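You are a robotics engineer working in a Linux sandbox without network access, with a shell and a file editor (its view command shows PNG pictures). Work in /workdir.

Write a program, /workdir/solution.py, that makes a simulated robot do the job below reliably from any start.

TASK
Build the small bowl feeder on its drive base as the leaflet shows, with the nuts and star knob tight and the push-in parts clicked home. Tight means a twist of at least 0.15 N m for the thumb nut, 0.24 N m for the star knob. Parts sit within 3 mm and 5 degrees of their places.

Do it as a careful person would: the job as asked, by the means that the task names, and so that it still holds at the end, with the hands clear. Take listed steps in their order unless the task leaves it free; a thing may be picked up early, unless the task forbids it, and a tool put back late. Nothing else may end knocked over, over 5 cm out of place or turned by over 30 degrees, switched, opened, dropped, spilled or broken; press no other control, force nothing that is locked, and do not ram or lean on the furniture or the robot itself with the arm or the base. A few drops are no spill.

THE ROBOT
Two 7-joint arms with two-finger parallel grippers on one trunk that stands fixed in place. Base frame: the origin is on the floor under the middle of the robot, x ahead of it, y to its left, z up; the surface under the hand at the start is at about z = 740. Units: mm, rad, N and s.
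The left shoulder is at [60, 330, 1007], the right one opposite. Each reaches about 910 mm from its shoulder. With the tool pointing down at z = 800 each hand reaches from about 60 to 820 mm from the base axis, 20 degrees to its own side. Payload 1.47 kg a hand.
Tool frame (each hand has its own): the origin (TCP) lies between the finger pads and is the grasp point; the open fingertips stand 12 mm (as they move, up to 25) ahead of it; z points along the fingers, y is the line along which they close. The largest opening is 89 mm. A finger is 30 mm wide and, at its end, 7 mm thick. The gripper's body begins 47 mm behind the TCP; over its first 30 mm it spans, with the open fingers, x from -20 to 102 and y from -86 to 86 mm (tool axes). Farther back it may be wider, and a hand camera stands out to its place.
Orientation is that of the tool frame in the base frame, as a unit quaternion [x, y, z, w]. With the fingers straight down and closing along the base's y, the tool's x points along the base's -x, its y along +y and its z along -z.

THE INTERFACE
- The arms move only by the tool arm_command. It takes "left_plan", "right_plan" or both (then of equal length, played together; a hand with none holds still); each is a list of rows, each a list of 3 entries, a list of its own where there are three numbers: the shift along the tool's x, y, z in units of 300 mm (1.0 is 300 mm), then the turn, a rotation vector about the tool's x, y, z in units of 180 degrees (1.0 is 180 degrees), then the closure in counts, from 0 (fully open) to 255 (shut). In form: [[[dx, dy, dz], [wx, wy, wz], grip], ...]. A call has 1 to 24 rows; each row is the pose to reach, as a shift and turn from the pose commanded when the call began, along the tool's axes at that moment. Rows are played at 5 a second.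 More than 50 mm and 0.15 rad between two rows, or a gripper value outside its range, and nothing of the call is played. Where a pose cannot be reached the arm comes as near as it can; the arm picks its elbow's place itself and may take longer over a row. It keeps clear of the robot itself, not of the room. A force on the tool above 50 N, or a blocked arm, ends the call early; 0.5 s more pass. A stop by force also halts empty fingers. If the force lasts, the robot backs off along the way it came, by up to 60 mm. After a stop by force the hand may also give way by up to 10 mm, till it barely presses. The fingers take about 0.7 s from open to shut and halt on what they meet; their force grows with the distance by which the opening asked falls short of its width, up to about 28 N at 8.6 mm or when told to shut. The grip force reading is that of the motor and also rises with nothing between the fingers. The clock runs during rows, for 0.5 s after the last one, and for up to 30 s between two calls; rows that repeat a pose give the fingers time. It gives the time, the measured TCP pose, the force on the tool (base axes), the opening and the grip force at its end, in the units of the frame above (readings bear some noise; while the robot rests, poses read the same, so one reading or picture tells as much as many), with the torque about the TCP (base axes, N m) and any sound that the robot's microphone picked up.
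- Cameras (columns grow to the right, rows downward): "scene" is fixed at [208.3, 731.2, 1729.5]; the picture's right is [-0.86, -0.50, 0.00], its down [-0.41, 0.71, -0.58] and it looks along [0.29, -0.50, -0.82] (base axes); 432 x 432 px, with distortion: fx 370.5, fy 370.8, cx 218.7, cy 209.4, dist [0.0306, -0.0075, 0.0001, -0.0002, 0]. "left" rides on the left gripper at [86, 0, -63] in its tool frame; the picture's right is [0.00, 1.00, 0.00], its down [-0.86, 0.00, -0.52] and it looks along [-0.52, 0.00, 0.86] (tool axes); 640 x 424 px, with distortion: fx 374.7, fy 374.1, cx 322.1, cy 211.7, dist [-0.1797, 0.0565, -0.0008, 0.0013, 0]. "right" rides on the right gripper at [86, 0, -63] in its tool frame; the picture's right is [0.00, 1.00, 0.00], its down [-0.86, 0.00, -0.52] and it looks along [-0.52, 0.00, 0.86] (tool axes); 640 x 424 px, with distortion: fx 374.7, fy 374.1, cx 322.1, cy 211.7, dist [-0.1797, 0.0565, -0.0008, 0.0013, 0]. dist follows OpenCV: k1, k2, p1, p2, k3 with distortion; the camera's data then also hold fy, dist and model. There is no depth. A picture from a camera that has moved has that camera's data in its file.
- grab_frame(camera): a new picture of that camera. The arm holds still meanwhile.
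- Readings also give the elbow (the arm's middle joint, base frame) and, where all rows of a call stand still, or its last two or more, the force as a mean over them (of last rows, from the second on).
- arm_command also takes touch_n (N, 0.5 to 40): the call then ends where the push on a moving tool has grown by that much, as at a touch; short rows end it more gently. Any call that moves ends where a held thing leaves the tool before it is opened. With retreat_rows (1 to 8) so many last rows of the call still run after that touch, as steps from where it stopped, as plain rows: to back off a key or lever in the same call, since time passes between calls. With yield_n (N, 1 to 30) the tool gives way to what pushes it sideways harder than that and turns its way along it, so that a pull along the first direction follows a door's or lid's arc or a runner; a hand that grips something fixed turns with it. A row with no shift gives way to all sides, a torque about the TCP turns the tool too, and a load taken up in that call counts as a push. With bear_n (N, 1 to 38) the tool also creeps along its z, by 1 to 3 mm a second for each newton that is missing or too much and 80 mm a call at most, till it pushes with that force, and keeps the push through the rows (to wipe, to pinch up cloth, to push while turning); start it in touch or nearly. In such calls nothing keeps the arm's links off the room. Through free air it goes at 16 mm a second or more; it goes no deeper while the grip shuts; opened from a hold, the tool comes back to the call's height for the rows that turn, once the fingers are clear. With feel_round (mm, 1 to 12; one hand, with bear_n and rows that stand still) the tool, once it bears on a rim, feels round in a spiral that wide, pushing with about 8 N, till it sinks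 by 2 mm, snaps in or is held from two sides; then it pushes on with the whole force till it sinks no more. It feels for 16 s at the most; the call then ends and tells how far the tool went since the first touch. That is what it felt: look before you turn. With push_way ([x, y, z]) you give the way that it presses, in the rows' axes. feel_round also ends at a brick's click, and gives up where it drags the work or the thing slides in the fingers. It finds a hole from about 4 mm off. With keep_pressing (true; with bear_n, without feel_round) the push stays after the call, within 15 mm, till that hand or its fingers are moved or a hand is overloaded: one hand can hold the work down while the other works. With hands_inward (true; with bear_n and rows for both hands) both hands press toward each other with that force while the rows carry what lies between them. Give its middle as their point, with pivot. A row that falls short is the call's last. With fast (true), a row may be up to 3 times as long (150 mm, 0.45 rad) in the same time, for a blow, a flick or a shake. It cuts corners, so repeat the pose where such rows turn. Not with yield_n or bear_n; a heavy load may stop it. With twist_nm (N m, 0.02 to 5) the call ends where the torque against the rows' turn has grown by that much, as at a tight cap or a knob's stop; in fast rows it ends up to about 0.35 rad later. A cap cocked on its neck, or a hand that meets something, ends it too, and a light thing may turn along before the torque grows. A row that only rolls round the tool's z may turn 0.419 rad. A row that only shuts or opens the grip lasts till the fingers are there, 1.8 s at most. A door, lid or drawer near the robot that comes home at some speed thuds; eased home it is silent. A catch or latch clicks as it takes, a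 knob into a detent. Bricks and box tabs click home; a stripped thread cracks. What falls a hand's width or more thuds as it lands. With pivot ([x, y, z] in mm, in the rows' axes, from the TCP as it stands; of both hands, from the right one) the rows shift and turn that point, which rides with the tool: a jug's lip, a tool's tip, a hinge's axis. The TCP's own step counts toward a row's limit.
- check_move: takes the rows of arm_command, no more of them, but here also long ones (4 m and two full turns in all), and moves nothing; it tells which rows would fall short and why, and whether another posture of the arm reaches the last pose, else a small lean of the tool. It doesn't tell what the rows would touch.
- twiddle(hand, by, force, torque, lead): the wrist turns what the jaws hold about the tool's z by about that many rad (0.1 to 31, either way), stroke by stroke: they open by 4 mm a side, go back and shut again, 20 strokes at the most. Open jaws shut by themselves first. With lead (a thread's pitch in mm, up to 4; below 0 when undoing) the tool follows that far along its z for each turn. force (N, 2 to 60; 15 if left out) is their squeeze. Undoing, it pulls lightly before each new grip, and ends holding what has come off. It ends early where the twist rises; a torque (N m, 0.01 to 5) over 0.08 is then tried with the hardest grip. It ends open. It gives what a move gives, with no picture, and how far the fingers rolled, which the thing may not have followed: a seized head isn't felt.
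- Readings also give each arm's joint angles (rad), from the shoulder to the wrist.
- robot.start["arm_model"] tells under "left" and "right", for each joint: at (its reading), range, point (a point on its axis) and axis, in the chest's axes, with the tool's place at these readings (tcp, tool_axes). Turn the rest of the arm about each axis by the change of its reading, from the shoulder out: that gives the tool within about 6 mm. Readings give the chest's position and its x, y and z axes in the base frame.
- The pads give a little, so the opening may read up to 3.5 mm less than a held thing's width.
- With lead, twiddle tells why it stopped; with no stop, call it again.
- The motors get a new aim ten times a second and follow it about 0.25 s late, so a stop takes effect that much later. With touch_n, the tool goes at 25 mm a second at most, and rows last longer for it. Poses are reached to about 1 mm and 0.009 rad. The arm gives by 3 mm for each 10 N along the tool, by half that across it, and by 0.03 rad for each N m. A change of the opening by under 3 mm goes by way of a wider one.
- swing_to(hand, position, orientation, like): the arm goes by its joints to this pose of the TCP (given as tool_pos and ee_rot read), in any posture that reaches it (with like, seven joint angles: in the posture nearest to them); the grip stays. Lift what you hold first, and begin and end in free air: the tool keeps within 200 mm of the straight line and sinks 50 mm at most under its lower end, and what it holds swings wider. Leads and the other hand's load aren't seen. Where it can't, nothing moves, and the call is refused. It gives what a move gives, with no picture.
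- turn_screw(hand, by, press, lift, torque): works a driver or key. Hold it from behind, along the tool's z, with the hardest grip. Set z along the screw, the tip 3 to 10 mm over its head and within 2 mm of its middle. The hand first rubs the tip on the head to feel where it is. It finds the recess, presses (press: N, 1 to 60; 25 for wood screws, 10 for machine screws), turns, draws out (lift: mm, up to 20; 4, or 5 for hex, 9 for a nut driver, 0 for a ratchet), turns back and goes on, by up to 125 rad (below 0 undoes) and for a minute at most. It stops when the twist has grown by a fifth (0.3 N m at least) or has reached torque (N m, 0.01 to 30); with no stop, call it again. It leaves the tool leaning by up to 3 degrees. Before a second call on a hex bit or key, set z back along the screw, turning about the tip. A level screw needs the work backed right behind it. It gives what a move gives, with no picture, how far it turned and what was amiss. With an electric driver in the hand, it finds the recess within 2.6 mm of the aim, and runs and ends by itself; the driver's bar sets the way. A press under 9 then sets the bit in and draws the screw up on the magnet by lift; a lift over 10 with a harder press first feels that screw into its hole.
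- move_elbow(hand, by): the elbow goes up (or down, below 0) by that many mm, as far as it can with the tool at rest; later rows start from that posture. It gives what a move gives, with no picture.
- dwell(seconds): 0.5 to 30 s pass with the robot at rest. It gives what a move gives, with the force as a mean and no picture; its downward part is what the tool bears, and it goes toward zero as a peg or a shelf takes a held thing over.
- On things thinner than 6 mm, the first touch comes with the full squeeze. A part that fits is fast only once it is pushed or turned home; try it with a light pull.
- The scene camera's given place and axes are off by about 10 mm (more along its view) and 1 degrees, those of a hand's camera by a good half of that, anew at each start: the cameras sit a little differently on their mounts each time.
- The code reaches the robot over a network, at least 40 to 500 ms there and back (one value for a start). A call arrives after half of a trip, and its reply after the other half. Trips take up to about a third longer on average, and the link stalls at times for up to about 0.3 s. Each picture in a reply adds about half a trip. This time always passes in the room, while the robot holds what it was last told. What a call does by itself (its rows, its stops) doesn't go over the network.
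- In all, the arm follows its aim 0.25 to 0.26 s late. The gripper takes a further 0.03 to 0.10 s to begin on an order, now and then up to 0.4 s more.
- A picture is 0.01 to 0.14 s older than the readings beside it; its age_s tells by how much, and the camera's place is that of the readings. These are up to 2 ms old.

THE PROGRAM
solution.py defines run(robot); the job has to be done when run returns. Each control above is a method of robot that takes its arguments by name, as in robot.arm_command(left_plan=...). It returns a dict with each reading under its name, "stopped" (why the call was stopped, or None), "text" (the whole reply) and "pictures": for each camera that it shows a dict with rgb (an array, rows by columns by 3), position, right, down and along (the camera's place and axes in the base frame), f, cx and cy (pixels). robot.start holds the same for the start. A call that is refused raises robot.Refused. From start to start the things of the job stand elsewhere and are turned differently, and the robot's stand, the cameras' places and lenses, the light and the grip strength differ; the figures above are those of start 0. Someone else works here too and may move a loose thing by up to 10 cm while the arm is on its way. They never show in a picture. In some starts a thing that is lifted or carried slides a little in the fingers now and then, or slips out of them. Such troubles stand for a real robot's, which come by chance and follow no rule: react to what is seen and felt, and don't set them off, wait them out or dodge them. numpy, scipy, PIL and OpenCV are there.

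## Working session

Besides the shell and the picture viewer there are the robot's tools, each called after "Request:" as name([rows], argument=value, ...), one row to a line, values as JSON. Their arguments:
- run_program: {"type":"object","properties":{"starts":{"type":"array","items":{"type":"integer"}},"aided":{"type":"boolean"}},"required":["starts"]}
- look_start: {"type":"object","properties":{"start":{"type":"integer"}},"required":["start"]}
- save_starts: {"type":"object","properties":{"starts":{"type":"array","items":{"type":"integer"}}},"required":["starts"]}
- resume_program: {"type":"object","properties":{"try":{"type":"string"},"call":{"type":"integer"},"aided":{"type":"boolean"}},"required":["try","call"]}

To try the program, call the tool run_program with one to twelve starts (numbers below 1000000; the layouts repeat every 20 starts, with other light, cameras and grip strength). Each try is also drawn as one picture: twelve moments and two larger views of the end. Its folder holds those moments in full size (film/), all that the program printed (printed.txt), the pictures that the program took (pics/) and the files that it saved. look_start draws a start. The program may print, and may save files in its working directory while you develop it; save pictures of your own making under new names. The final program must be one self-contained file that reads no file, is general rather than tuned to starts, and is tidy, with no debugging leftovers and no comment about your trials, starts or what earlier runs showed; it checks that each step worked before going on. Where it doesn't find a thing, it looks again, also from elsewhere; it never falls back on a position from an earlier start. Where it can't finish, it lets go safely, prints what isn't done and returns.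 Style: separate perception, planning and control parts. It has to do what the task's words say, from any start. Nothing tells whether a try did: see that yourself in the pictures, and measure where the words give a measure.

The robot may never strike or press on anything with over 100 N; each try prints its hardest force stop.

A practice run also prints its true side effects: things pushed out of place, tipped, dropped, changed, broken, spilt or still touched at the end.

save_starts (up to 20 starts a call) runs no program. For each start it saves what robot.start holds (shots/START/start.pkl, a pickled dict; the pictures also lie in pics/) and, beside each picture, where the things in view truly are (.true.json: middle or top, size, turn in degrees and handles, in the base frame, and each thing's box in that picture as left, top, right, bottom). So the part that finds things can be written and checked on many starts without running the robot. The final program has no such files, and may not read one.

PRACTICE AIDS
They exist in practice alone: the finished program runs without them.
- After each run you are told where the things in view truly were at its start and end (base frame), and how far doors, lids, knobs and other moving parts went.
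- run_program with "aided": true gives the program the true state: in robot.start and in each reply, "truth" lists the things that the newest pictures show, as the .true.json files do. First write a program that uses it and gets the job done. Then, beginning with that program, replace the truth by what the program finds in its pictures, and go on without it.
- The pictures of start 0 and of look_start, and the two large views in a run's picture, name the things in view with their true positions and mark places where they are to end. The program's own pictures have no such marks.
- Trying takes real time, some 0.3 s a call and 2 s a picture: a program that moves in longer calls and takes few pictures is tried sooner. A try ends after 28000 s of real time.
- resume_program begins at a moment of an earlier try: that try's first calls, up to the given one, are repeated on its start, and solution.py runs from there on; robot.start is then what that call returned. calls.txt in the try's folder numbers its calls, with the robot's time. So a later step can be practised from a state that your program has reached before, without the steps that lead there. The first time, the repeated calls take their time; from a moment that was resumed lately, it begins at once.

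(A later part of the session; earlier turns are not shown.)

View /workdir/v/scenes0.png

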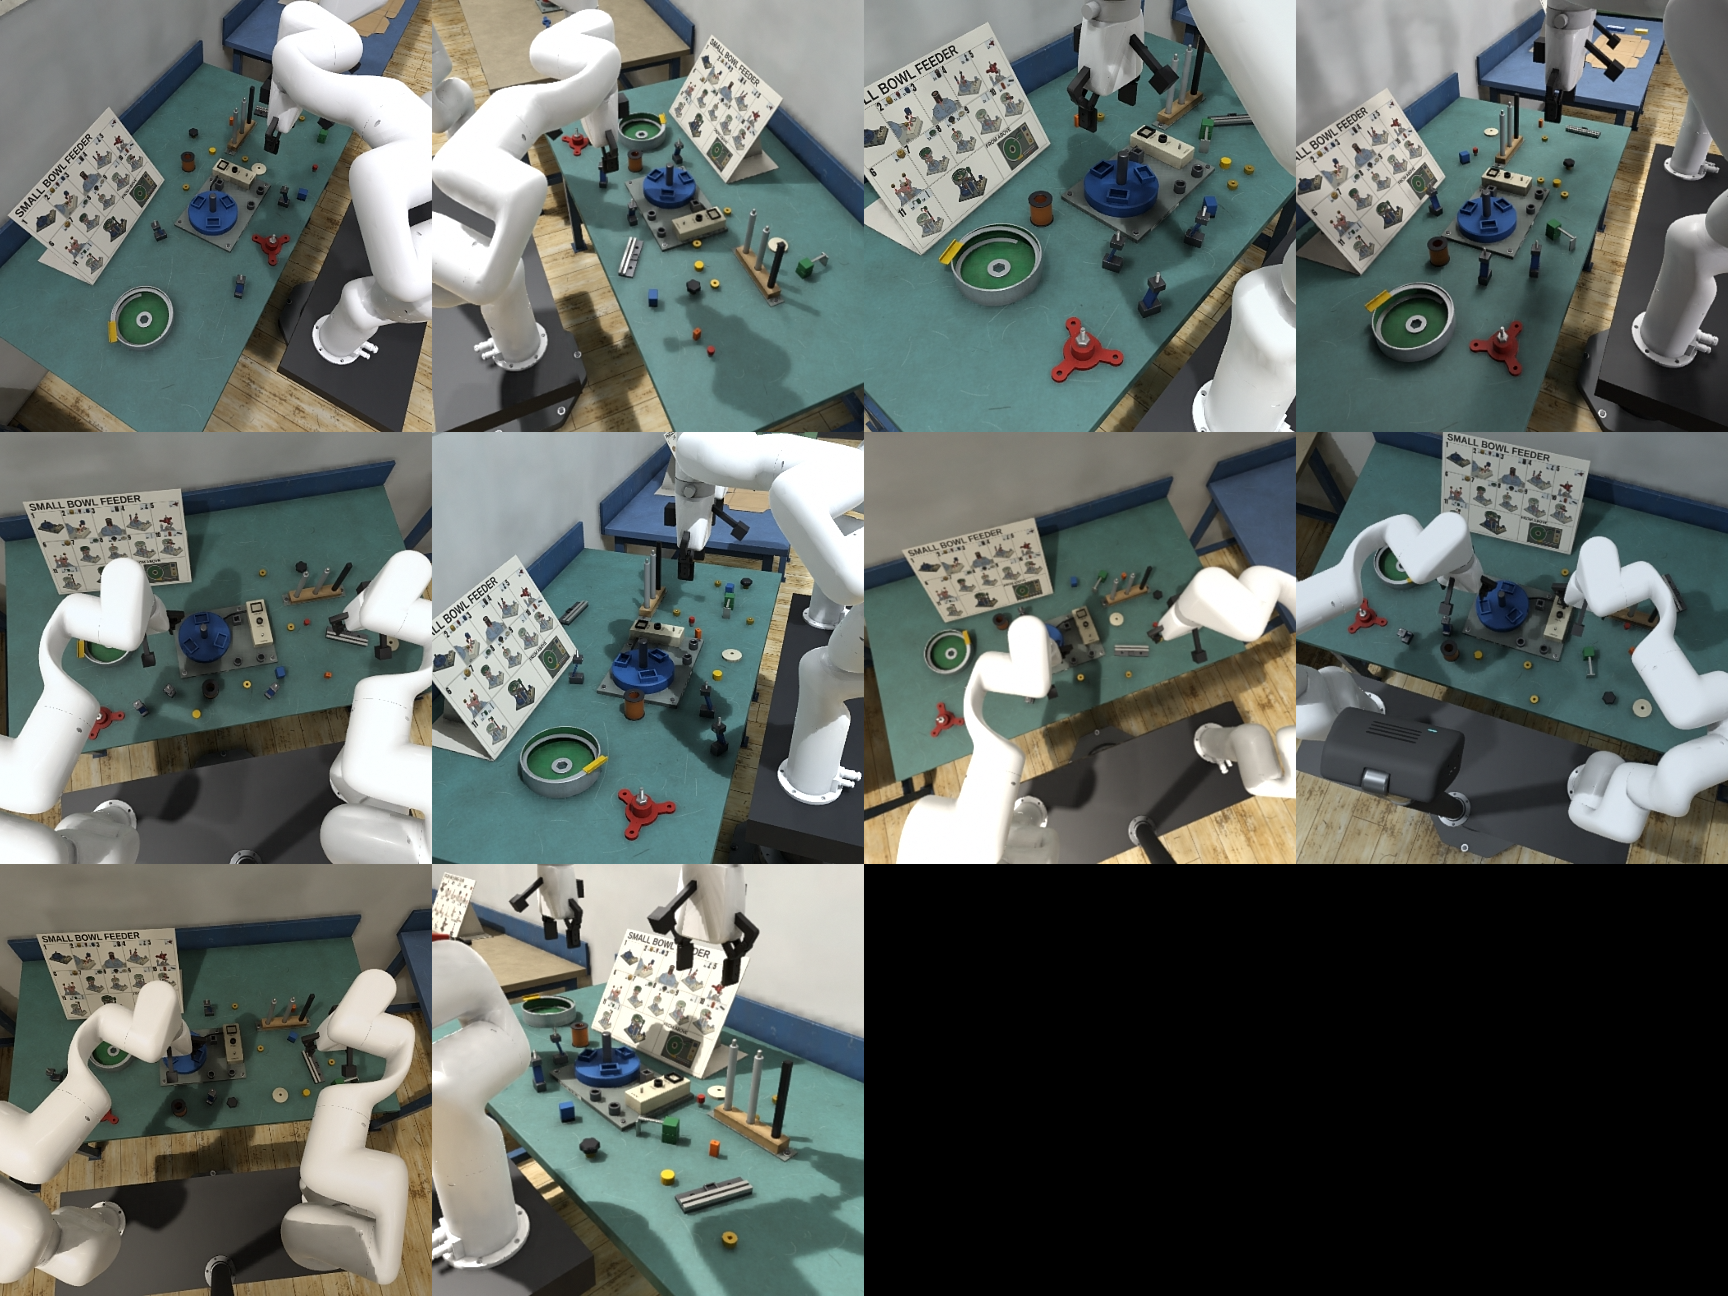

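View /workdir/v/scenes1.png

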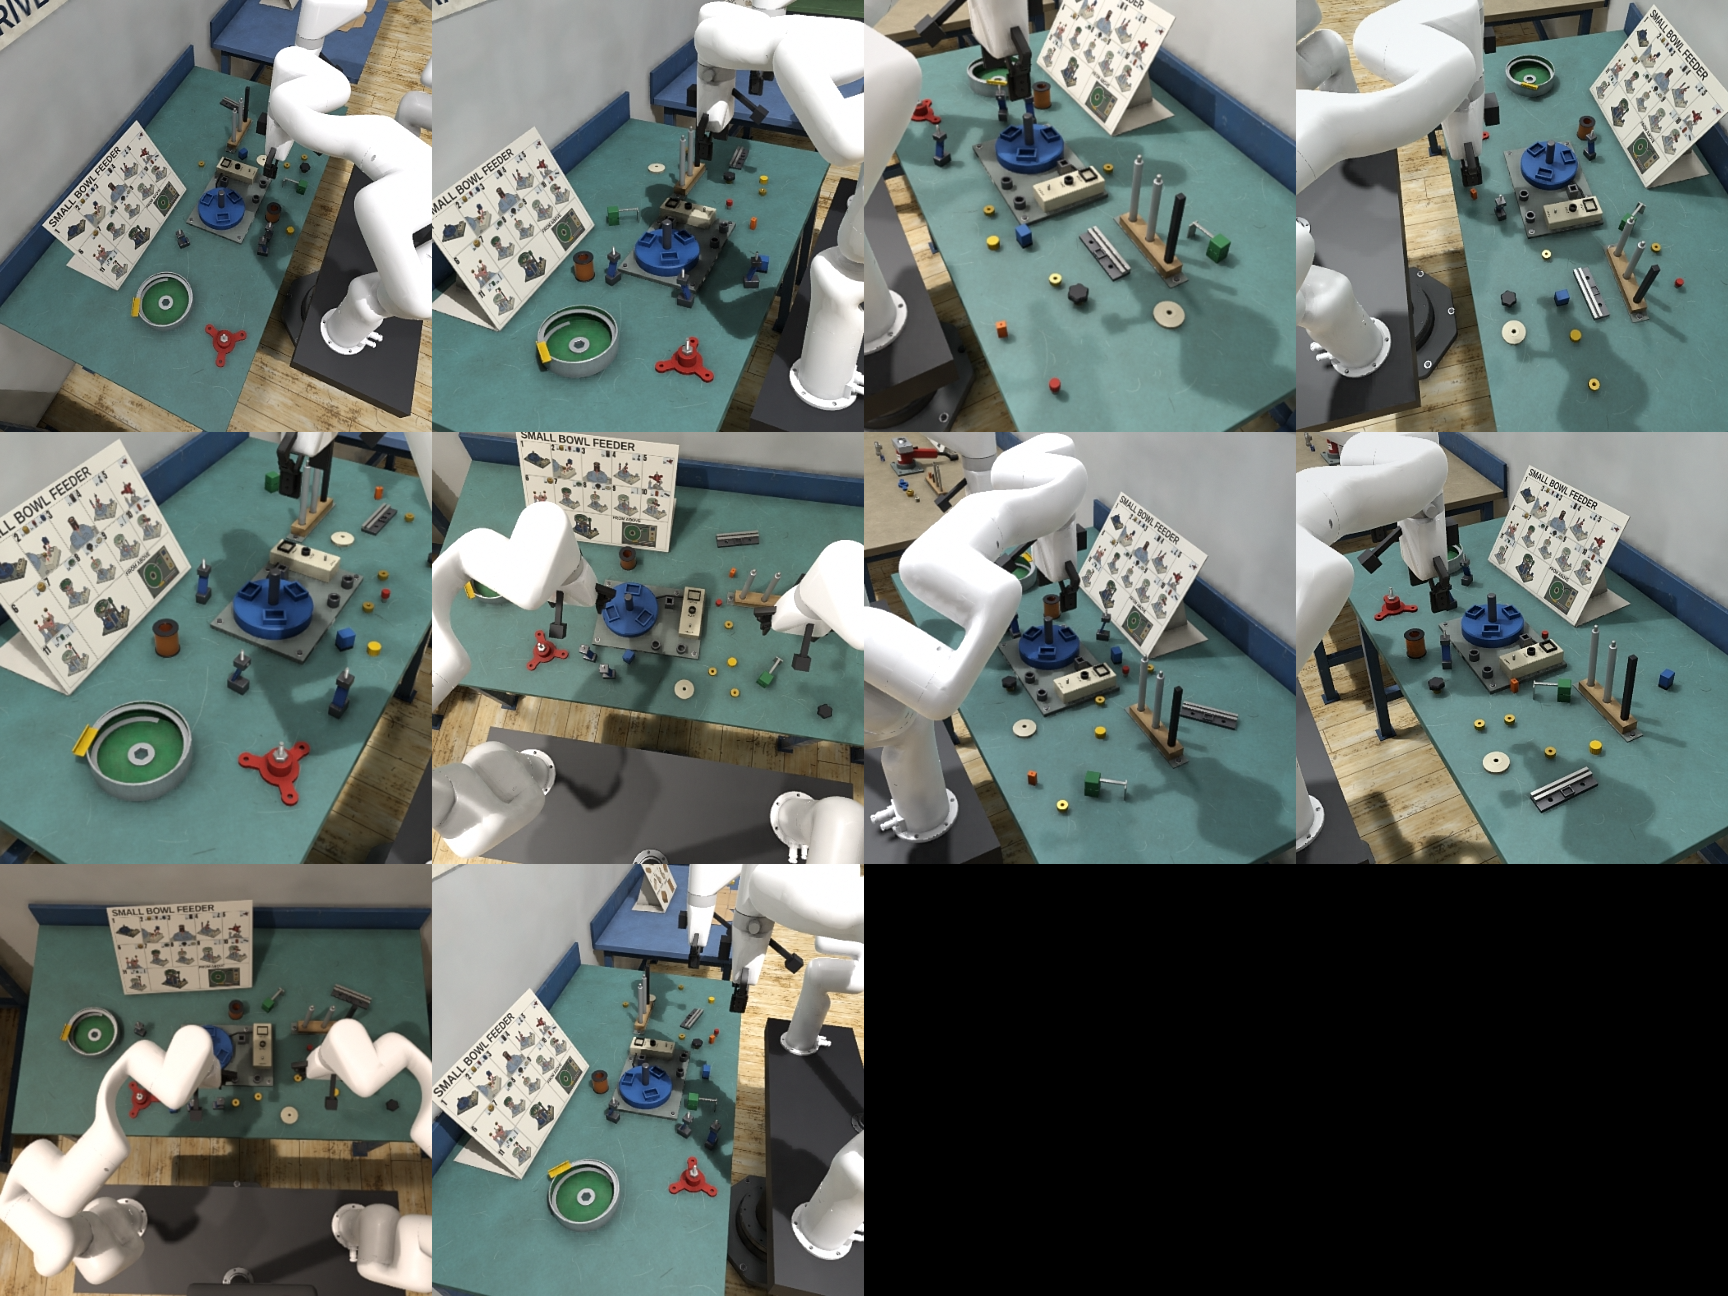

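```bash
mkdir -p /workdir/dev; cd /workdir; cat > dev/cam.py <<'EOF'
import numpy as np, cv2, json
class Cam:
    def __init__(s, p):
        s.p=np.array(p['position'],float)
        R=np.array([p['right'],p['down'],p['along']],float).T
        u,_,vt=np.linalg.svd(R); s.R=u@vt
        s.K=np.array([[p['f'],0,p['cx']],[0,p.get('fy',p['f']),p['cy']],[0,0,1.]])
        s.d=np.array(p.get('dist',[0]*5),float)
        s.rgb=p.get('rgb')
    def proj(s,P):
        P=np.atleast_2d(P).astype(float); c=(P-s.p)@s.R
        return cv2.projectPoints(c,np.zeros(3),np.zeros(3),s.K,s.d)[0].reshape(-1,2)
    def rays(s,uv):
        uv=np.atleast_2d(uv).astype(float)
        n=cv2.undistortPointsIter(uv.reshape(-1,1,2),s.K,s.d,None,None,(3,40,1e-9)).reshape(-1,2)
        d=np.c_[n,np.ones(len(n))]@s.R.T
        return d/np.linalg.norm(d,axis=1,keepdims=True)
    def plane(s,uv,z):
        d=s.rays(uv); return s.p+d*((z-s.p[2])/d[:,2])[:,None]
def load(path):
    p=json.load(open(path+'.json')); p['rgb']=cv2.imread(path+'.png')[:,:,::-1].copy(); return Cam(p)
def tri(obs):
    A=np.zeros((3,3));b=np.zeros(3)
    for c,uv in obs:
        d=c.rays(uv)[0]; M=np.eye(3)-np.outer(d,d); A+=M; b+=M@c.p
    return np.linalg.solve(A,b)
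EOF
python3 -c "
import sys; sys.path.insert(0,'dev')
from cam import *
np.set_printoptions(precision=1,suppress=True)
L=load('shots/0/pics/000_left'); S=load('shots/0/pics/000_scene')
print(L.plane(np.array([[800,765],[1395,712]])/2.5,745))
print(S.plane(np.array([[412,450],[233,712],[95,650]])/2.5,742))
for z in (900,950,1000): print(z,S.plane(np.array([[275,268],[20,540]])/2.5,z))
print('base',L.plane(np.array([[492,298],[1072,296],[1027,618]])/2.5,748))
"

```

```text
[[746.6 107.  745. ]
 [710.9 521.3 745. ]]
[[781.9 116.1 742. ]
 [734.9 535.3 742. ]
 [928.  556.3 742. ]]
900 [[1032.6   45.9  900. ]
 [ 979.8  528.9  900. ]]
950 [[983.   87.2 950. ]
 [933.3 541.1 950. ]]
1000 [[ 933.3  128.6 1000. ]
 [ 886.8  553.3 1000. ]]
base [[424.6 -45.9 748. ]
 [424.3 242.2 748. ]
 [621.7 243.2 748. ]]
```

```bash
cd /workdir; cat > dev/mot.py <<'EOF'
import numpy as np, cv2
from scipy.spatial.transform import Rotation as Rot
np.set_printoptions(precision=2,suppress=True,linewidth=200)
DOWN=Rot.from_quat([0,1,0,0])
def down(yaw=0,pitch=0):
    return Rot.from_euler('z',yaw,degrees=True)*Rot.from_euler('y',-pitch,degrees=True)*DOWN
class Arm:
    def __init__(s,robot,hand,st):
        s.r=robot; s.h=hand; s.st=st; s.g=0
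    @property
    def p(s): return np.array(s.st['last'][s.h+'_tool_pos'],float)
    @property
    def R(s): return Rot.from_quat(s.st['last'][s.h+'_ee_rot'])
    @property
    def w(s): return s.st['last'][s.h+'_gripper_width']
    def cmd(s,rows,**k):
        r=s.r.arm_command(**{s.h+'_plan':rows},**k); s.st['last']=r; return r
    def go(s,p=None,R=None,g=None,step=45,hold=0,**k):
        p=s.p if p is None else np.array(p,float); R=s.R if R is None else R
        if g is not None: s.g=g
        while True:
            d=s.R.inv().apply(p-s.p); w=(s.R.inv()*R).as_rotvec()
            n=max(1,int(np.ceil(max(np.linalg.norm(d)/step,np.linalg.norm(w)/0.14))))
            m=min(n,24-hold)
            rows=[[list(map(float,d*(i+1)/n/300)),list(map(float,w*(i+1)/n/np.pi)),int(s.g)] for i in range(m)]
            rows+=[rows[-1]]*hold
            r=s.cmd(rows,**k)
            if m==n or r['stopped']: return r
EOF
cat > dev/e1.py <<'EOF'
def run(robot):
    st={'last':robot.start}
    L=Arm(robot,'left',st)
    o=np.array([747,107,742.]); u=np.array([711-747,521-107,0.]); u/=np.linalg.norm(u)
    n=np.array([u[1],-u[0],0]); v=n*0.5+np.array([0,0,.866]); nn=-n*.866+np.array([0,0,.5])
    yaw=np.degrees(np.arctan2(n[1],n[0]))
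    R=down(yaw,29)
    def look(a,b,d):
        c=o+u*a+v*b+nn*d
        r=L.go(c-R.apply([86,0,-63]),R)
        print(a,b,d,L.p,r['stopped'],list(r['pictures']))
        print(r['text'])
    look(208,170,330)
    for b,aa in ((250,(375,292,208,125,42)),(170,(42,125,208,292,375)),(95,(375,260,130))):
        for a in aa: look(a,b,160)
    L.go(L.p+[-100,0,100])
EOF
cat dev/mot.py dev/e1.py > solution.py
```

```text
(no output)
```

Request:
run_program(starts=[0], aided=true)

```text
start 0: the program ran to its end; ended at 25 s after 15 calls; force stops 0; side effects: none; picture: runs/002_start0/film.png
truly, at the start (base frame, mm): magnet coil middle [709.0, 15.0, 768.0], turned -93.0 degrees; leaf spring pack middle [354.0, -2.0, 788.0], turned 6.0 degrees; leaf spring pack middle [633.0, 300.0, 788.0], turned 56.0 degrees; leaf spring pack middle [340.0, 341.0, 788.0], turned -75.0 degrees; armature plate middle [313.0, 169.0, 773.0], turned 36.0 degrees; feeder bowl middle [526.0, 537.0, 767.0], turned 133.0 degrees; centre cone middle [488.0, -96.0, 746.0], turned 180.0 degrees; feed rail middle [573.0, -373.0, 748.0], turned -173.0 degrees; square post middle [615.0, -270.0, 834.0], turned -90.0 degrees; level switch middle [351.0, -368.0, 762.0], turned 97.0 degrees; thumb nut middle [664.0, 102.0, 747.0], turned -98.0 degrees; thumb nut middle [453.0, -406.0, 747.0], turned -87.0 degrees; thumb nut middle [549.0, -109.0, 747.0], turned 70.0 degrees; star knob middle [773.0, -124.0, 755.0], turned 33.0 degrees; rail pillar middle [615.0, -150.0, 833.0], turned -90.0 degrees; rail pillar middle [615.0, -210.0, 833.0], turned -90.0 degrees
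truly, at the end (base frame, mm): magnet coil middle [709.0, 15.0, 768.0], turned -93.0 degrees; leaf spring pack middle [354.0, -2.0, 788.0], turned 6.0 degrees; leaf spring pack middle [633.0, 300.0, 788.0], turned 56.0 degrees; leaf spring pack middle [340.0, 341.0, 788.0], turned -75.0 degrees; armature plate middle [313.0, 169.0, 773.0], turned 36.0 degrees; feeder bowl middle [526.0, 537.0, 767.0], turned 133.0 degrees; centre cone middle [488.0, -96.0, 746.0], turned 180.0 degrees; feed rail middle [573.0, -373.0, 748.0], turned -173.0 degrees; square post middle [615.0, -270.0, 834.0], turned -90.0 degrees; level switch middle [351.0, -368.0, 762.0], turned 97.0 degrees; thumb nut middle [664.0, 102.0, 747.0], turned -98.0 degrees; thumb nut middle [453.0, -406.0, 747.0], turned -87.0 degrees; thumb nut middle [549.0, -109.0, 747.0], turned 70.0 degrees; star knob middle [773.0, -124.0, 755.0], turned 33.0 degrees; rail pillar middle [615.0, -150.0, 833.0], turned -90.0 degrees; rail pillar middle [615.0, -210.0, 833.0], turned -90.0 degrees
t axes: [[1.0, 0.0001, 0.0], [-0.0001, 1.0, 0.0], [0.0, 0.0, 1.0]]
375 95 160 [730.5 481.6 890.8] None []
t: 18.3
left_tool_pos: [730.5, 481.6, 890.8]
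left_ee_rot: [-0.042, 0.967, 0.012, 0.252]
left_ft_force: [-0.2, 0.0, 0.0]
left_ft_torque: [0.0, 0.02, -0.03]
left_gripper_width: 88.9
left_grip_force: 0.1
left_joint angles: [-0.789, 0.63, 0.628, 1.73, -0.578, 0.426, -2.929]
left_elbow: [228.0, 455.4, 1216.9]
right_tool_pos: [402.1, -228.7, 1047.1]
right_ee_rot: [0.0, 1.0, 0.0, 0.0]
right_ft_force: [-0.3, 0.3, 0.0]
right_ft_torque: [0.01, -0.04, 0.03]
right_gripper_width: 88.8
right_grip_force: 0.0
right_joint angles: [1.342, -0.658, -0.785, 2.19, -0.45, 1.463, -2.417]
right_elbow: [61.2, -483.7, 1263.2]
left joints allow a turn about the tool's z of: [0.349, -6.283]
chest position: [0.1, -0.1, 1007.1]
chest axes: [[1.0, 0.0, 0.0], [0.0, 1.0, 0.0001], [0.0, -0.0001, 1.0]]
260 95 160 [737.1 370.9 889.1] None []
t: 20.4
left_tool_pos: [737.1, 370.9, 889.1]
left_ee_rot: [-0.041, 0.968, 0.008, 0.248]
left_ft_force: [0.4, -0.4, -0.1]
left_ft_torque: [0.02, -0.01, 0.01]
left_gripper_width: 88.9
left_grip_force: 0.1
left_joint angles: [-0.567, 0.581, 0.564, 1.765, -0.654, 0.431, -2.676]
left_elbow: [241.9, 412.8, 1226.8]
right_tool_pos: [402.1, -228.5, 1047.1]
right_ee_rot: [0.0, 1.0, 0.0, 0.0]
right_ft_force: [0.3, 0.4, 0.4]
right_ft_torque: [0.02, -0.03, 0.0]
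right_gripper_width: 88.8
right_grip_force: 0.0
right_joint angles: [1.342, -0.658, -0.785, 2.19, -0.45, 1.463, -2.417]
right_elbow: [61.2, -483.7, 1263.2]
left joints allow a turn about the tool's z of: [0.524, -6.283]
chest position: [0.1, 0.0, 1007.1]
chest axes: [[1.0, 0.0, 0.0], [0.0, 1.0, 0.0], [0.0, 0.0, 1.0]]
130 95 160 [749.8 237.9 891.5] None []
t: 22.4
left_tool_pos: [749.8, 237.9, 891.5]
left_ee_rot: [-0.043, 0.967, 0.013, 0.25]
left_ft_force: [0.2, 0.0, 0.2]
left_ft_torque: [-0.01, 0.0, 0.02]
left_gripper_width: 88.9
left_grip_force: 0.0
left_joint angles: [-0.26, 0.616, 0.485, 1.656, -0.759, 0.529, -2.386]
left_elbow: [267.0, 362.7, 1220.4]
right_tool_pos: [402.0, -228.5, 1047.2]
right_ee_rot: [0.0, 1.0, 0.0, 0.0]
right_ft_force: [-0.8, 0.2, -0.1]
right_ft_torque: [0.0, 0.01, 0.0]
right_gripper_width: 88.8
right_grip_force: 0.2
right_joint angles: [1.34, -0.658, -0.785, 2.19, -0.45, 1.463, -2.417]
right_elbow: [61.2, -483.7, 1263.2]
left joints allow a turn about the tool's z of: [0.873, -6.283]
chest position: [0.1, 0.0, 1007.1]
chest axes: [[1.0, 0.0, 0.0], [0.0, 1.0, 0.0], [0.0, 0.0, 1.0]]
```

```bash
cd /workdir; python3 - <<'EOF'
s=open('dev/e1.py').read()
s=s.replace("""        print(a,b,d,L.p,r['stopped'],list(r['pictures']))
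        print(r['text'])""","""        r=robot.grab_frame(camera='left')
        if d>200: print(r['text'], list(r))""")
open('dev/e1.py','w').write(s)
EOF
cat dev/mot.py dev/e1.py > solution.py; ls runs/002_start0 runs/002_start0/*; head -5 runs/002_start0/calls.txt | cut -c1-300
```

```text
runs/002_start0/calls.txt
runs/002_start0/film.png
runs/002_start0/printed.txt
runs/002_start0/solution.py

runs/002_start0:
calls.txt
film
film.png
pics
printed.txt
solution.py

runs/002_start0/film:
00_0s.png
01_0s.png
02_5s.png
03_5s.png
04_11s.png
05_11s.png
06_16s.png
07_16s.png
08_22s.png
09_22s.png
10_25s.png
11_25s.png

runs/002_start0/pics:
000_left.json
000_left.png
000_right.json
000_right.png
000_scene.json
000_scene.png
1 3.0 s arm_command
2 5.2 s arm_command
3 7.0 s arm_command
4 8.2 s arm_command
5 9.4 s arm_command
```

Request:
run_program(starts=[0], aided=true)

```text
start 0: the program ran to its end; ended at 28 s after 29 calls; force stops 0; side effects: none; picture: runs/003_start0/film.png
truly, at the start (base frame, mm): magnet coil middle [709.0, 15.0, 768.0], turned -93.0 degrees; leaf spring pack middle [354.0, -2.0, 788.0], turned 6.0 degrees; leaf spring pack middle [633.0, 300.0, 788.0], turned 56.0 degrees; leaf spring pack middle [340.0, 341.0, 788.0], turned -75.0 degrees; armature plate middle [313.0, 169.0, 773.0], turned 36.0 degrees; feeder bowl middle [526.0, 537.0, 767.0], turned 133.0 degrees; centre cone middle [488.0, -96.0, 746.0], turned 180.0 degrees; feed rail middle [573.0, -373.0, 748.0], turned -173.0 degrees; square post middle [615.0, -270.0, 834.0], turned -90.0 degrees; level switch middle [351.0, -368.0, 762.0], turned 97.0 degrees; thumb nut middle [664.0, 102.0, 747.0], turned -98.0 degrees; thumb nut middle [453.0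, -406.0, 747.0], turned -87.0 degrees; thumb nut middle [549.0, -109.0, 747.0], turned 70.0 degrees; star knob middle [773.0, -124.0, 755.0], turned 33.0 degrees; rail pillar middle [615.0, -150.0, 833.0], turned -90.0 degrees; rail pillar middle [615.0, -210.0, 833.0], turned -90.0 degrees
truly, at the end (base frame, mm): leaf spring pack middle [354.0, -2.0, 788.0], turned 6.0 degrees; leaf spring pack middle [633.0, 300.0, 788.0], turned 56.0 degrees; leaf spring pack middle [340.0, 341.0, 788.0], turned -75.0 degrees; armature plate middle [313.0, 169.0, 773.0], turned 36.0 degrees; feeder bowl middle [526.0, 537.0, 767.0], turned 133.0 degrees; centre cone middle [488.0, -96.0, 746.0], turned 180.0 degrees; feed rail middle [573.0, -373.0, 748.0], turned -173.0 degrees; square post middle [615.0, -270.0, 834.0], turned -90.0 degrees; level switch middle [351.0, -368.0, 762.0], turned 97.0 degrees; thumb nut middle [664.0, 102.0, 747.0], turned -98.0 degrees; thumb nut middle [453.0, -406.0, 747.0], turned -87.0 degrees; thumb nut middle [549.0, -109.0, 747.0], turned 70.0 degrees; star knob middle [773.0, -124.0, 755.0], turned 33.0 degrees; rail pillar middle [615.0, -150.0, 833.0], turned -90.0 degrees; rail pillar middle [615.0, -210.0, 833.0], turned -90.0 degrees; rail sensor middle [682.0, -254.0, 755.0], turned -72.0 degrees
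taken ['stopped', 'text', 'taken', 'truth', 'pictures']
```

```bash
cd /workdir; ls runs/003_start0/pics; python3 -c "
import cv2, glob, numpy as np
fs=sorted(glob.glob('runs/003_start0/pics/*_left.png'))[1:]
ims=[cv2.rotate(cv2.imread(f),cv2.ROTATE_180) for f in fs]
cv2.imwrite('v/leaf_all.png',cv2.resize(ims[0],None,fx=2.4,fy=2.4,interpolation=cv2.INTER_CUBIC))
for i,im in enumerate(ims): cv2.imwrite(f'v/leaf{i}.png',im)
"
```

```text
000_left.json
000_left.png
000_right.json
000_right.png
000_scene.json
000_scene.png
002_left.json
002_left.png
005_left.json
005_left.png
007_left.json
007_left.png
009_left.json
009_left.png
011_left.json
011_left.png
014_left.json
014_left.png
016_left.json
016_left.png
018_left.json
018_left.png
020_left.json
020_left.png
023_left.json
023_left.png
025_left.json
025_left.png
027_left.json
027_left.png
030_left.json
030_left.png
032_left.json
032_left.png
```

View /workdir/v/leaf_all.png

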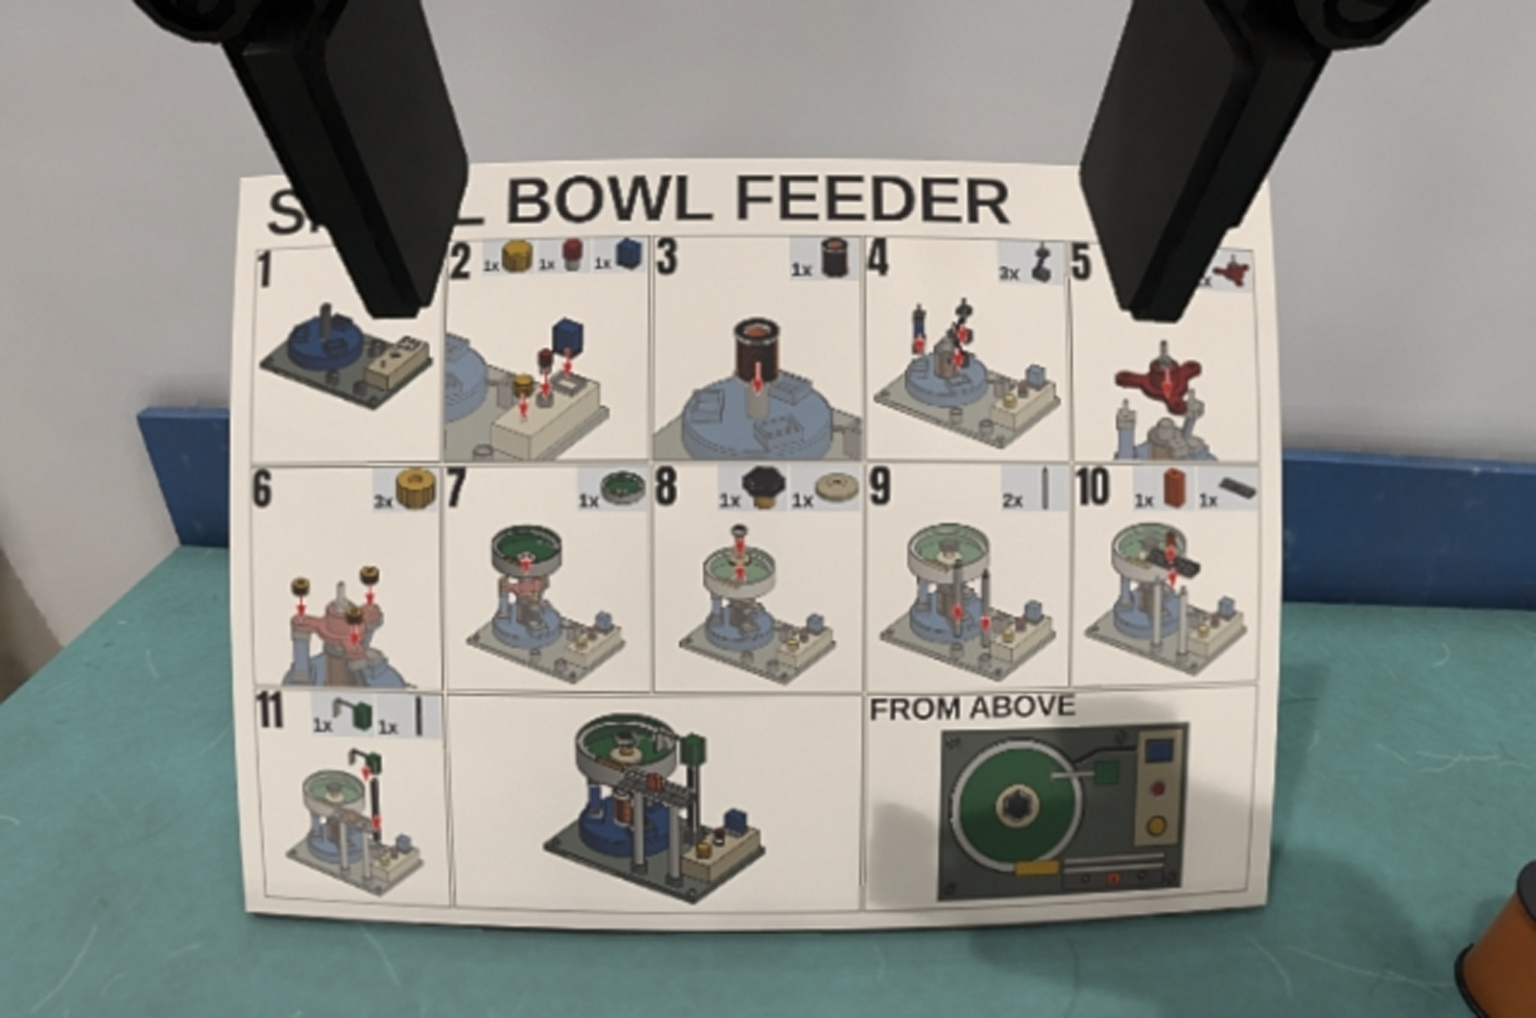

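```bash
cd /workdir; python3 -c "
import cv2, glob, numpy as np
ims=[cv2.imread(f'v/leaf{i}.png') for i in range(14)]
def c(i): return cv2.resize(ims[i][110:370,190:450],None,fx=2.2,fy=2.2,interpolation=cv2.INTER_CUBIC)
cv2.imwrite('v/la.png',np.vstack([np.hstack([c(4),c(3),c(2)]),np.hstack([c(1),c(6),c(7)])]))
cv2.imwrite('v/lb.png',np.vstack([np.hstack([c(8),c(9),c(10)]),np.hstack([c(11),c(12),c(13)])]))
"
```

```text
(no output)
```

View /workdir/v/la.png

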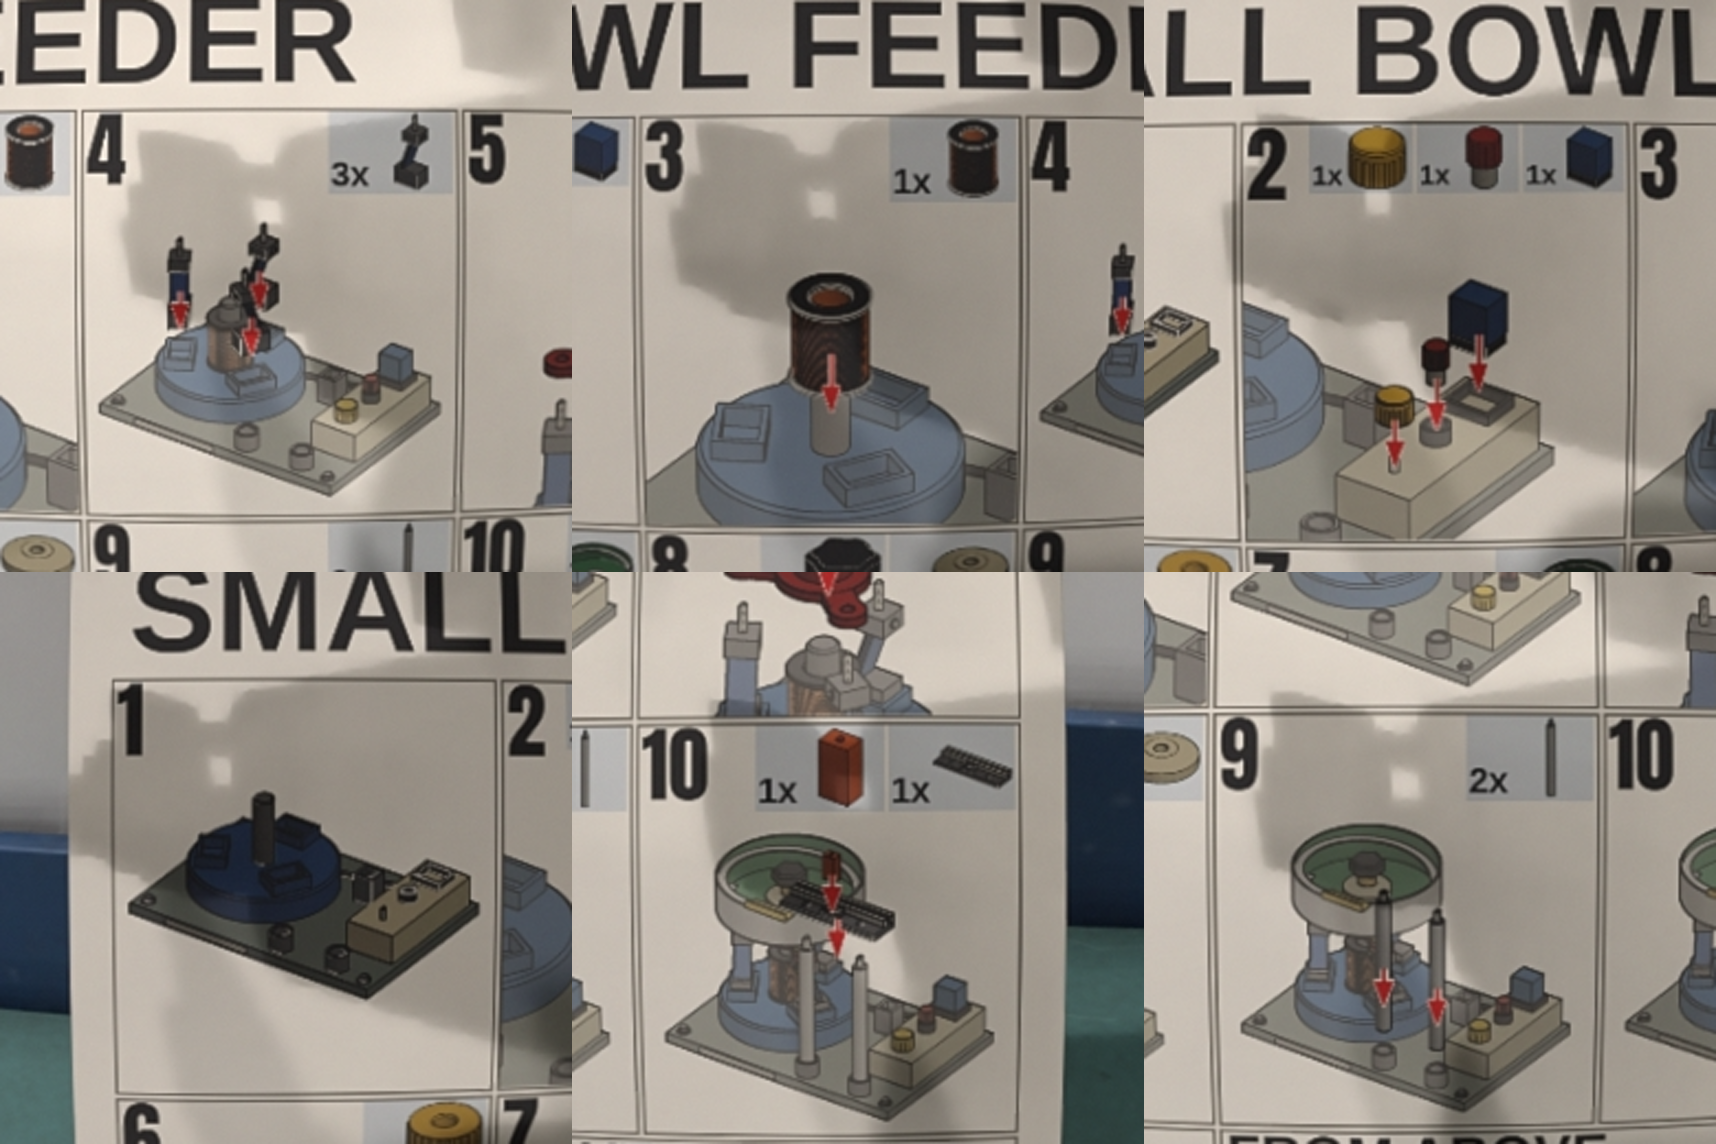

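View /workdir/v/lb.png

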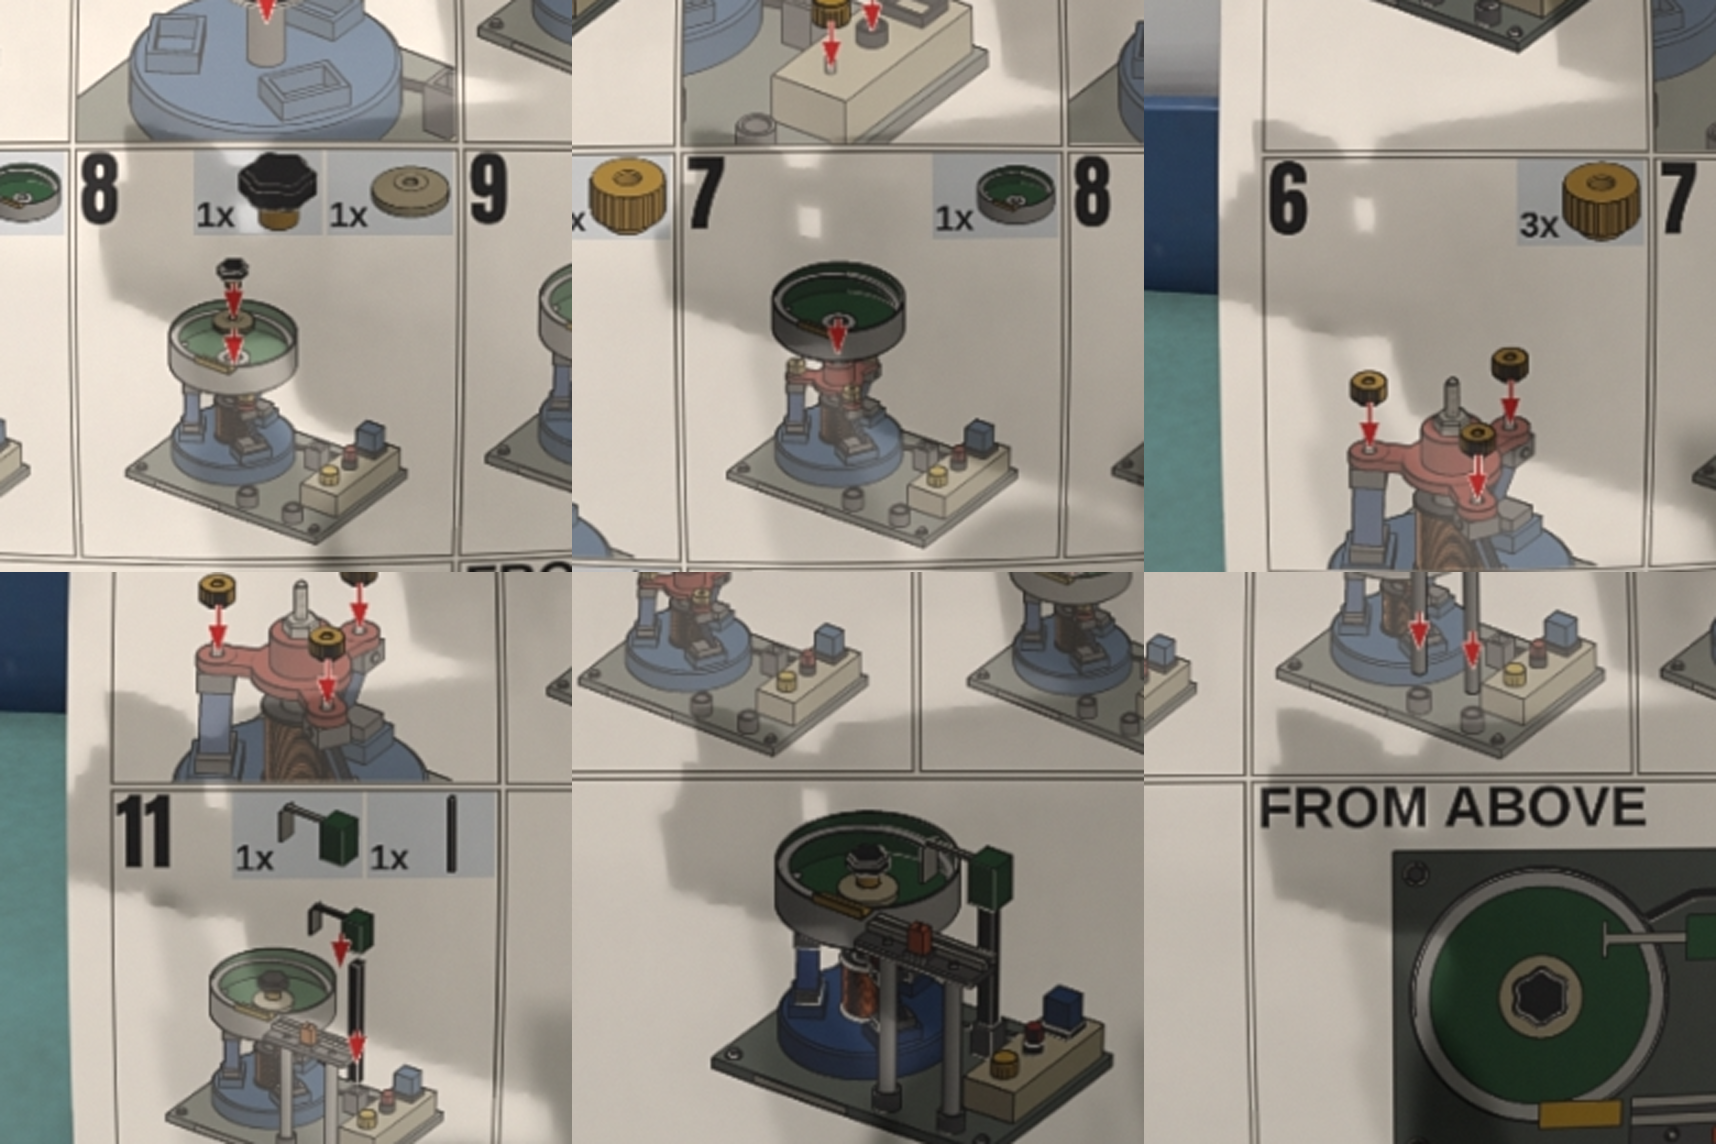

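```bash
cd /workdir; python3 -c "
import cv2, glob, numpy as np
a=cv2.imread('v/leaf11.png');b=cv2.imread('v/leaf13.png')
cv2.imwrite('v/lc.png',cv2.resize(b[200:424,280:600],None,fx=3,fy=3,interpolation=cv2.INTER_CUBIC))
import json,pickle
np.set_printoptions(precision=0,suppress=True,linewidth=200)
from collections import defaultdict
P=defaultdict(list)
for s in range(20):
    st=pickle.load(open(f'shots/{s}/start.pkl','rb'))
    seen={}
    for c in ['scene','left','right']:
        for t in json.load(open(f'shots/{s}/pics/000_{c}.true.json'))['things']:
            seen[(t['name'],tuple(t['centre']))]=t
    for k,t in seen.items(): P[k[0]].append(t['centre'][:2]+[t['foot_top_z'][0],t['yaw']])
    m=st['arm_model']; post=[t for k,t in seen.items() if k[0]=='square post'][0]
    L=st['pictures']['left'];R=st['pictures']['right']
    print(s,m['left']['point'][0],st['chest position'],st['left_tool_pos'],st['right_tool_pos'],st['left_ee_rot'],post['centre'],post['yaw'],L['f'],R['f'],L['rgb'].shape[:2],L['dist'][0].round(3))
for k,v in P.items():
    v=np.array(v); d=np.minimum(np.hypot(v[:,0]-60,v[:,1]-330),np.hypot(v[:,0]-60,v[:,1]+330)); print(k,v.min(0),v.max(0),np.sort(d)[[0,-4,-3,-2,-1]])
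"
```

```text
0 [60.0, 330.0, 0.0] [0.1, 0.0, 1007.1] [376.2, 109.3, 1131.1] [402.6, -228.7, 1047.2] [0.0, 1.0, 0.0, 0.0] [615.0, -270.0, 834.0] -90.0 374.7 374.7 (424, 640) -0.18
1 [60.0, 330.0, 0.0] [0.1, 0.1, 1007.0] [385.4, 69.0, 1136.2] [326.9, -215.7, 1136.9] [0.0, 1.0, -0.001, 0.001] [665.0, -420.0, 834.0] -90.0 374.7 374.7 (424, 640) -0.18
2 [60.0, 330.0, 0.0] [0.1, 0.1, 1007.0] [425.1, 183.2, 1038.4] [407.0, -220.4, 1100.5] [-0.001, 1.0, 0.0, 0.0] [565.0, -370.0, 834.0] -90.0 374.7 374.7 (424, 640) -0.18
3 [60.0, 330.0, 0.0] [0.1, 0.0, 1007.2] [360.6, 153.0, 1113.6] [419.5, -195.6, 1057.4] [0.0, 1.0, 0.0, 0.0] [615.0, -270.0, 834.0] -90.0 374.7 374.7 (424, 640) -0.18
4 [60.0, 330.0, 0.0] [-0.1, 0.0, 1007.0] [473.5, 133.0, 1047.2] [407.8, -344.8, 1039.0] [0.0, 1.0, 0.0, 0.0] [615.0, -420.0, 834.0] -90.0 374.7 374.7 (424, 640) -0.18
5 [60.0, 330.0, 0.0] [-0.0, -0.0, 1007.0] [357.7, 159.9, 1097.8] [372.5, -121.2, 1104.0] [-0.001, 1.0, 0.0, 0.0] [565.0, -320.0, 834.0] -90.0 374.7 374.7 (424, 640) -0.18
6 [60.0, 330.0, 0.0] [0.1, 0.0, 1007.1] [447.8, 116.4, 1041.6] [401.2, -230.5, 1091.5] [0.0, 1.0, 0.0, 0.0] [665.0, -320.0, 834.0] -90.0 374.7 374.7 (424, 640) -0.18
7 [60.0, 330.0, 0.0] [0.3, -0.1, 1007.0] [377.0, 106.6, 1074.3] [425.9, -181.4, 1047.8] [0.0, 1.0, 0.0, 0.0] [565.0, -370.0, 834.0] -90.0 374.7 374.7 (424, 640) -0.18
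8 [60.0, 330.0, 0.0] [-0.0, 0.1, 1006.8] [457.8, 68.5, 1038.8] [423.1, -325.7, 1067.6] [0.0, 1.0, 0.0, 0.0] [665.0, -370.0, 834.0] -90.0 374.7 374.7 (424, 640) -0.18
9 [60.0, 330.0, 0.0] [0.1, 0.1, 1007.0] [456.0, 79.4, 1048.0] [443.3, -381.4, 1086.7] [0.0, 1.0, 0.0, 0.0] [565.0, -470.0, 834.0] -90.0 374.7 374.7 (424, 640) -0.18
10 [60.0, 330.0, 0.0] [-0.0, -0.1, 1007.1] [370.8, 126.2, 1098.1] [411.1, -212.4, 1056.9] [0.0, 1.0, 0.0, 0.0] [615.0, -320.0, 834.0] -90.0 374.7 374.7 (424, 640) -0.18
11 [60.0, 330.0, 0.0] [-0.0, -0.1, 1007.0] [379.9, 95.0, 1072.5] [354.2, -166.9, 1116.2] [0.0, 1.0, 0.0, 0.0] [565.0, -320.0, 834.0] -90.0 374.7 374.7 (424, 640) -0.18
12 [60.0, 330.0, 0.0] [0.1, -0.0, 1007.1] [462.5, 18.3, 1073.7] [356.1, -295.2, 1103.2] [0.0, 1.0, 0.0, 0.0] [565.0, -470.0, 834.0] -90.0 374.7 374.7 (424, 640) -0.18
13 [60.0, 330.0, 0.0] [-0.0, 0.0, 1007.0] [387.0, 59.7, 1066.8] [345.2, -184.8, 1114.8] [0.0, 1.0, 0.0, 0.0] [665.0, -370.0, 834.0] -90.0 374.7 374.7 (424, 640) -0.18
14 [60.0, 330.0, 0.0] [-0.0, 0.0, 1007.1] [462.5, 16.7, 1093.1] [382.4, -464.8, 1104.5] [0.0, 1.0, 0.0, 0.0] [615.0, -470.0, 834.0] -90.0 374.7 374.7 (424, 640) -0.18
15 [60.0, 330.0, 0.0] [-0.0, -0.1, 1006.9] [404.4, 225.0, 1075.7] [414.7, -205.4, 1058.3] [0.0, 1.0, 0.0, 0.0] [615.0, -270.0, 834.0] -90.0 374.7 374.7 (424, 640) -0.18
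16 [60.0, 330.0, 0.0] [-0.1, 0.0, 1007.1] [379.4, 96.8, 1077.8] [389.0, -250.3, 1103.4] [0.0, 1.0, 0.0, 0.0] [565.0, -420.0, 834.0] -90.0 374.7 374.7 (424, 640) -0.18
17 [60.0, 330.0, 0.0] [-0.0, 0.0, 1006.8] [386.0, 65.5, 1063.6] [388.2, -252.0, 1077.0] [0.0, 1.0, 0.0, 0.0] [715.0, -420.0, 834.0] -90.0 374.7 374.7 (424, 640) -0.18
18 [60.0, 330.0, 0.0] [-0.2, 0.0, 1007.1] [377.2, 105.8, 1136.6] [420.2, -193.6, 1072.4] [0.0, 1.0, 0.0, 0.0] [665.0, -320.0, 834.0] -90.0 374.7 374.7 (424, 640) -0.18
19 [60.0, 330.0, 0.0] [0.1, 0.2, 1007.0] [317.5, 42.0, 1136.9] [439.5, -263.1, 1057.6] [0.0, 1.0, 0.0, 0.0] [615.0, -420.0, 834.0] -90.0 374.7 374.7 (424, 640) -0.18
magnet coil [ 302.   14.  740. -166.] [723. 310. 740. 173.] [299. 681. 683. 721. 725.]
leaf spring pack [ 249. -158.  740. -172.] [736. 492. 740. 176.] [191. 688. 690. 695. 734.]
armature plate [ 304.  169.  740. -176.] [446. 516. 740. 162.] [254. 346. 367. 394. 419.]
feeder bowl [ 521.  293.  740. -147.] [669. 556. 740. 177.] [465. 571. 588. 588. 617.]
centre cone [ 283. -555.  740. -176.] [767. -23. 740. 180.] [237. 584. 628. 667. 708.]
feed rail [ 381. -502.  740. -173.] [ 809. -122.  740.  166.] [356. 643. 716. 742. 777.]
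square post [ 565. -470.  744.  -90.] [ 715. -270.  744.  -90.] [505. 606. 606. 612. 661.]
level switch [ 333. -523.  740. -179.] [804. 137. 740. 179.] [281. 705. 726. 733. 747.]
thumb nut [ 243. -588.  740. -176.] [768. 102. 740. 165.] [224. 668. 681. 713. 716.]
star knob [ 283. -494.  740. -177.] [773. -72. 740. 169.] [231. 431. 561. 651. 742.]
rail pillar [ 565. -410.  744.  -90.] [ 715. -150.  744.  -90.] [505. 619. 619. 656. 656.]
```

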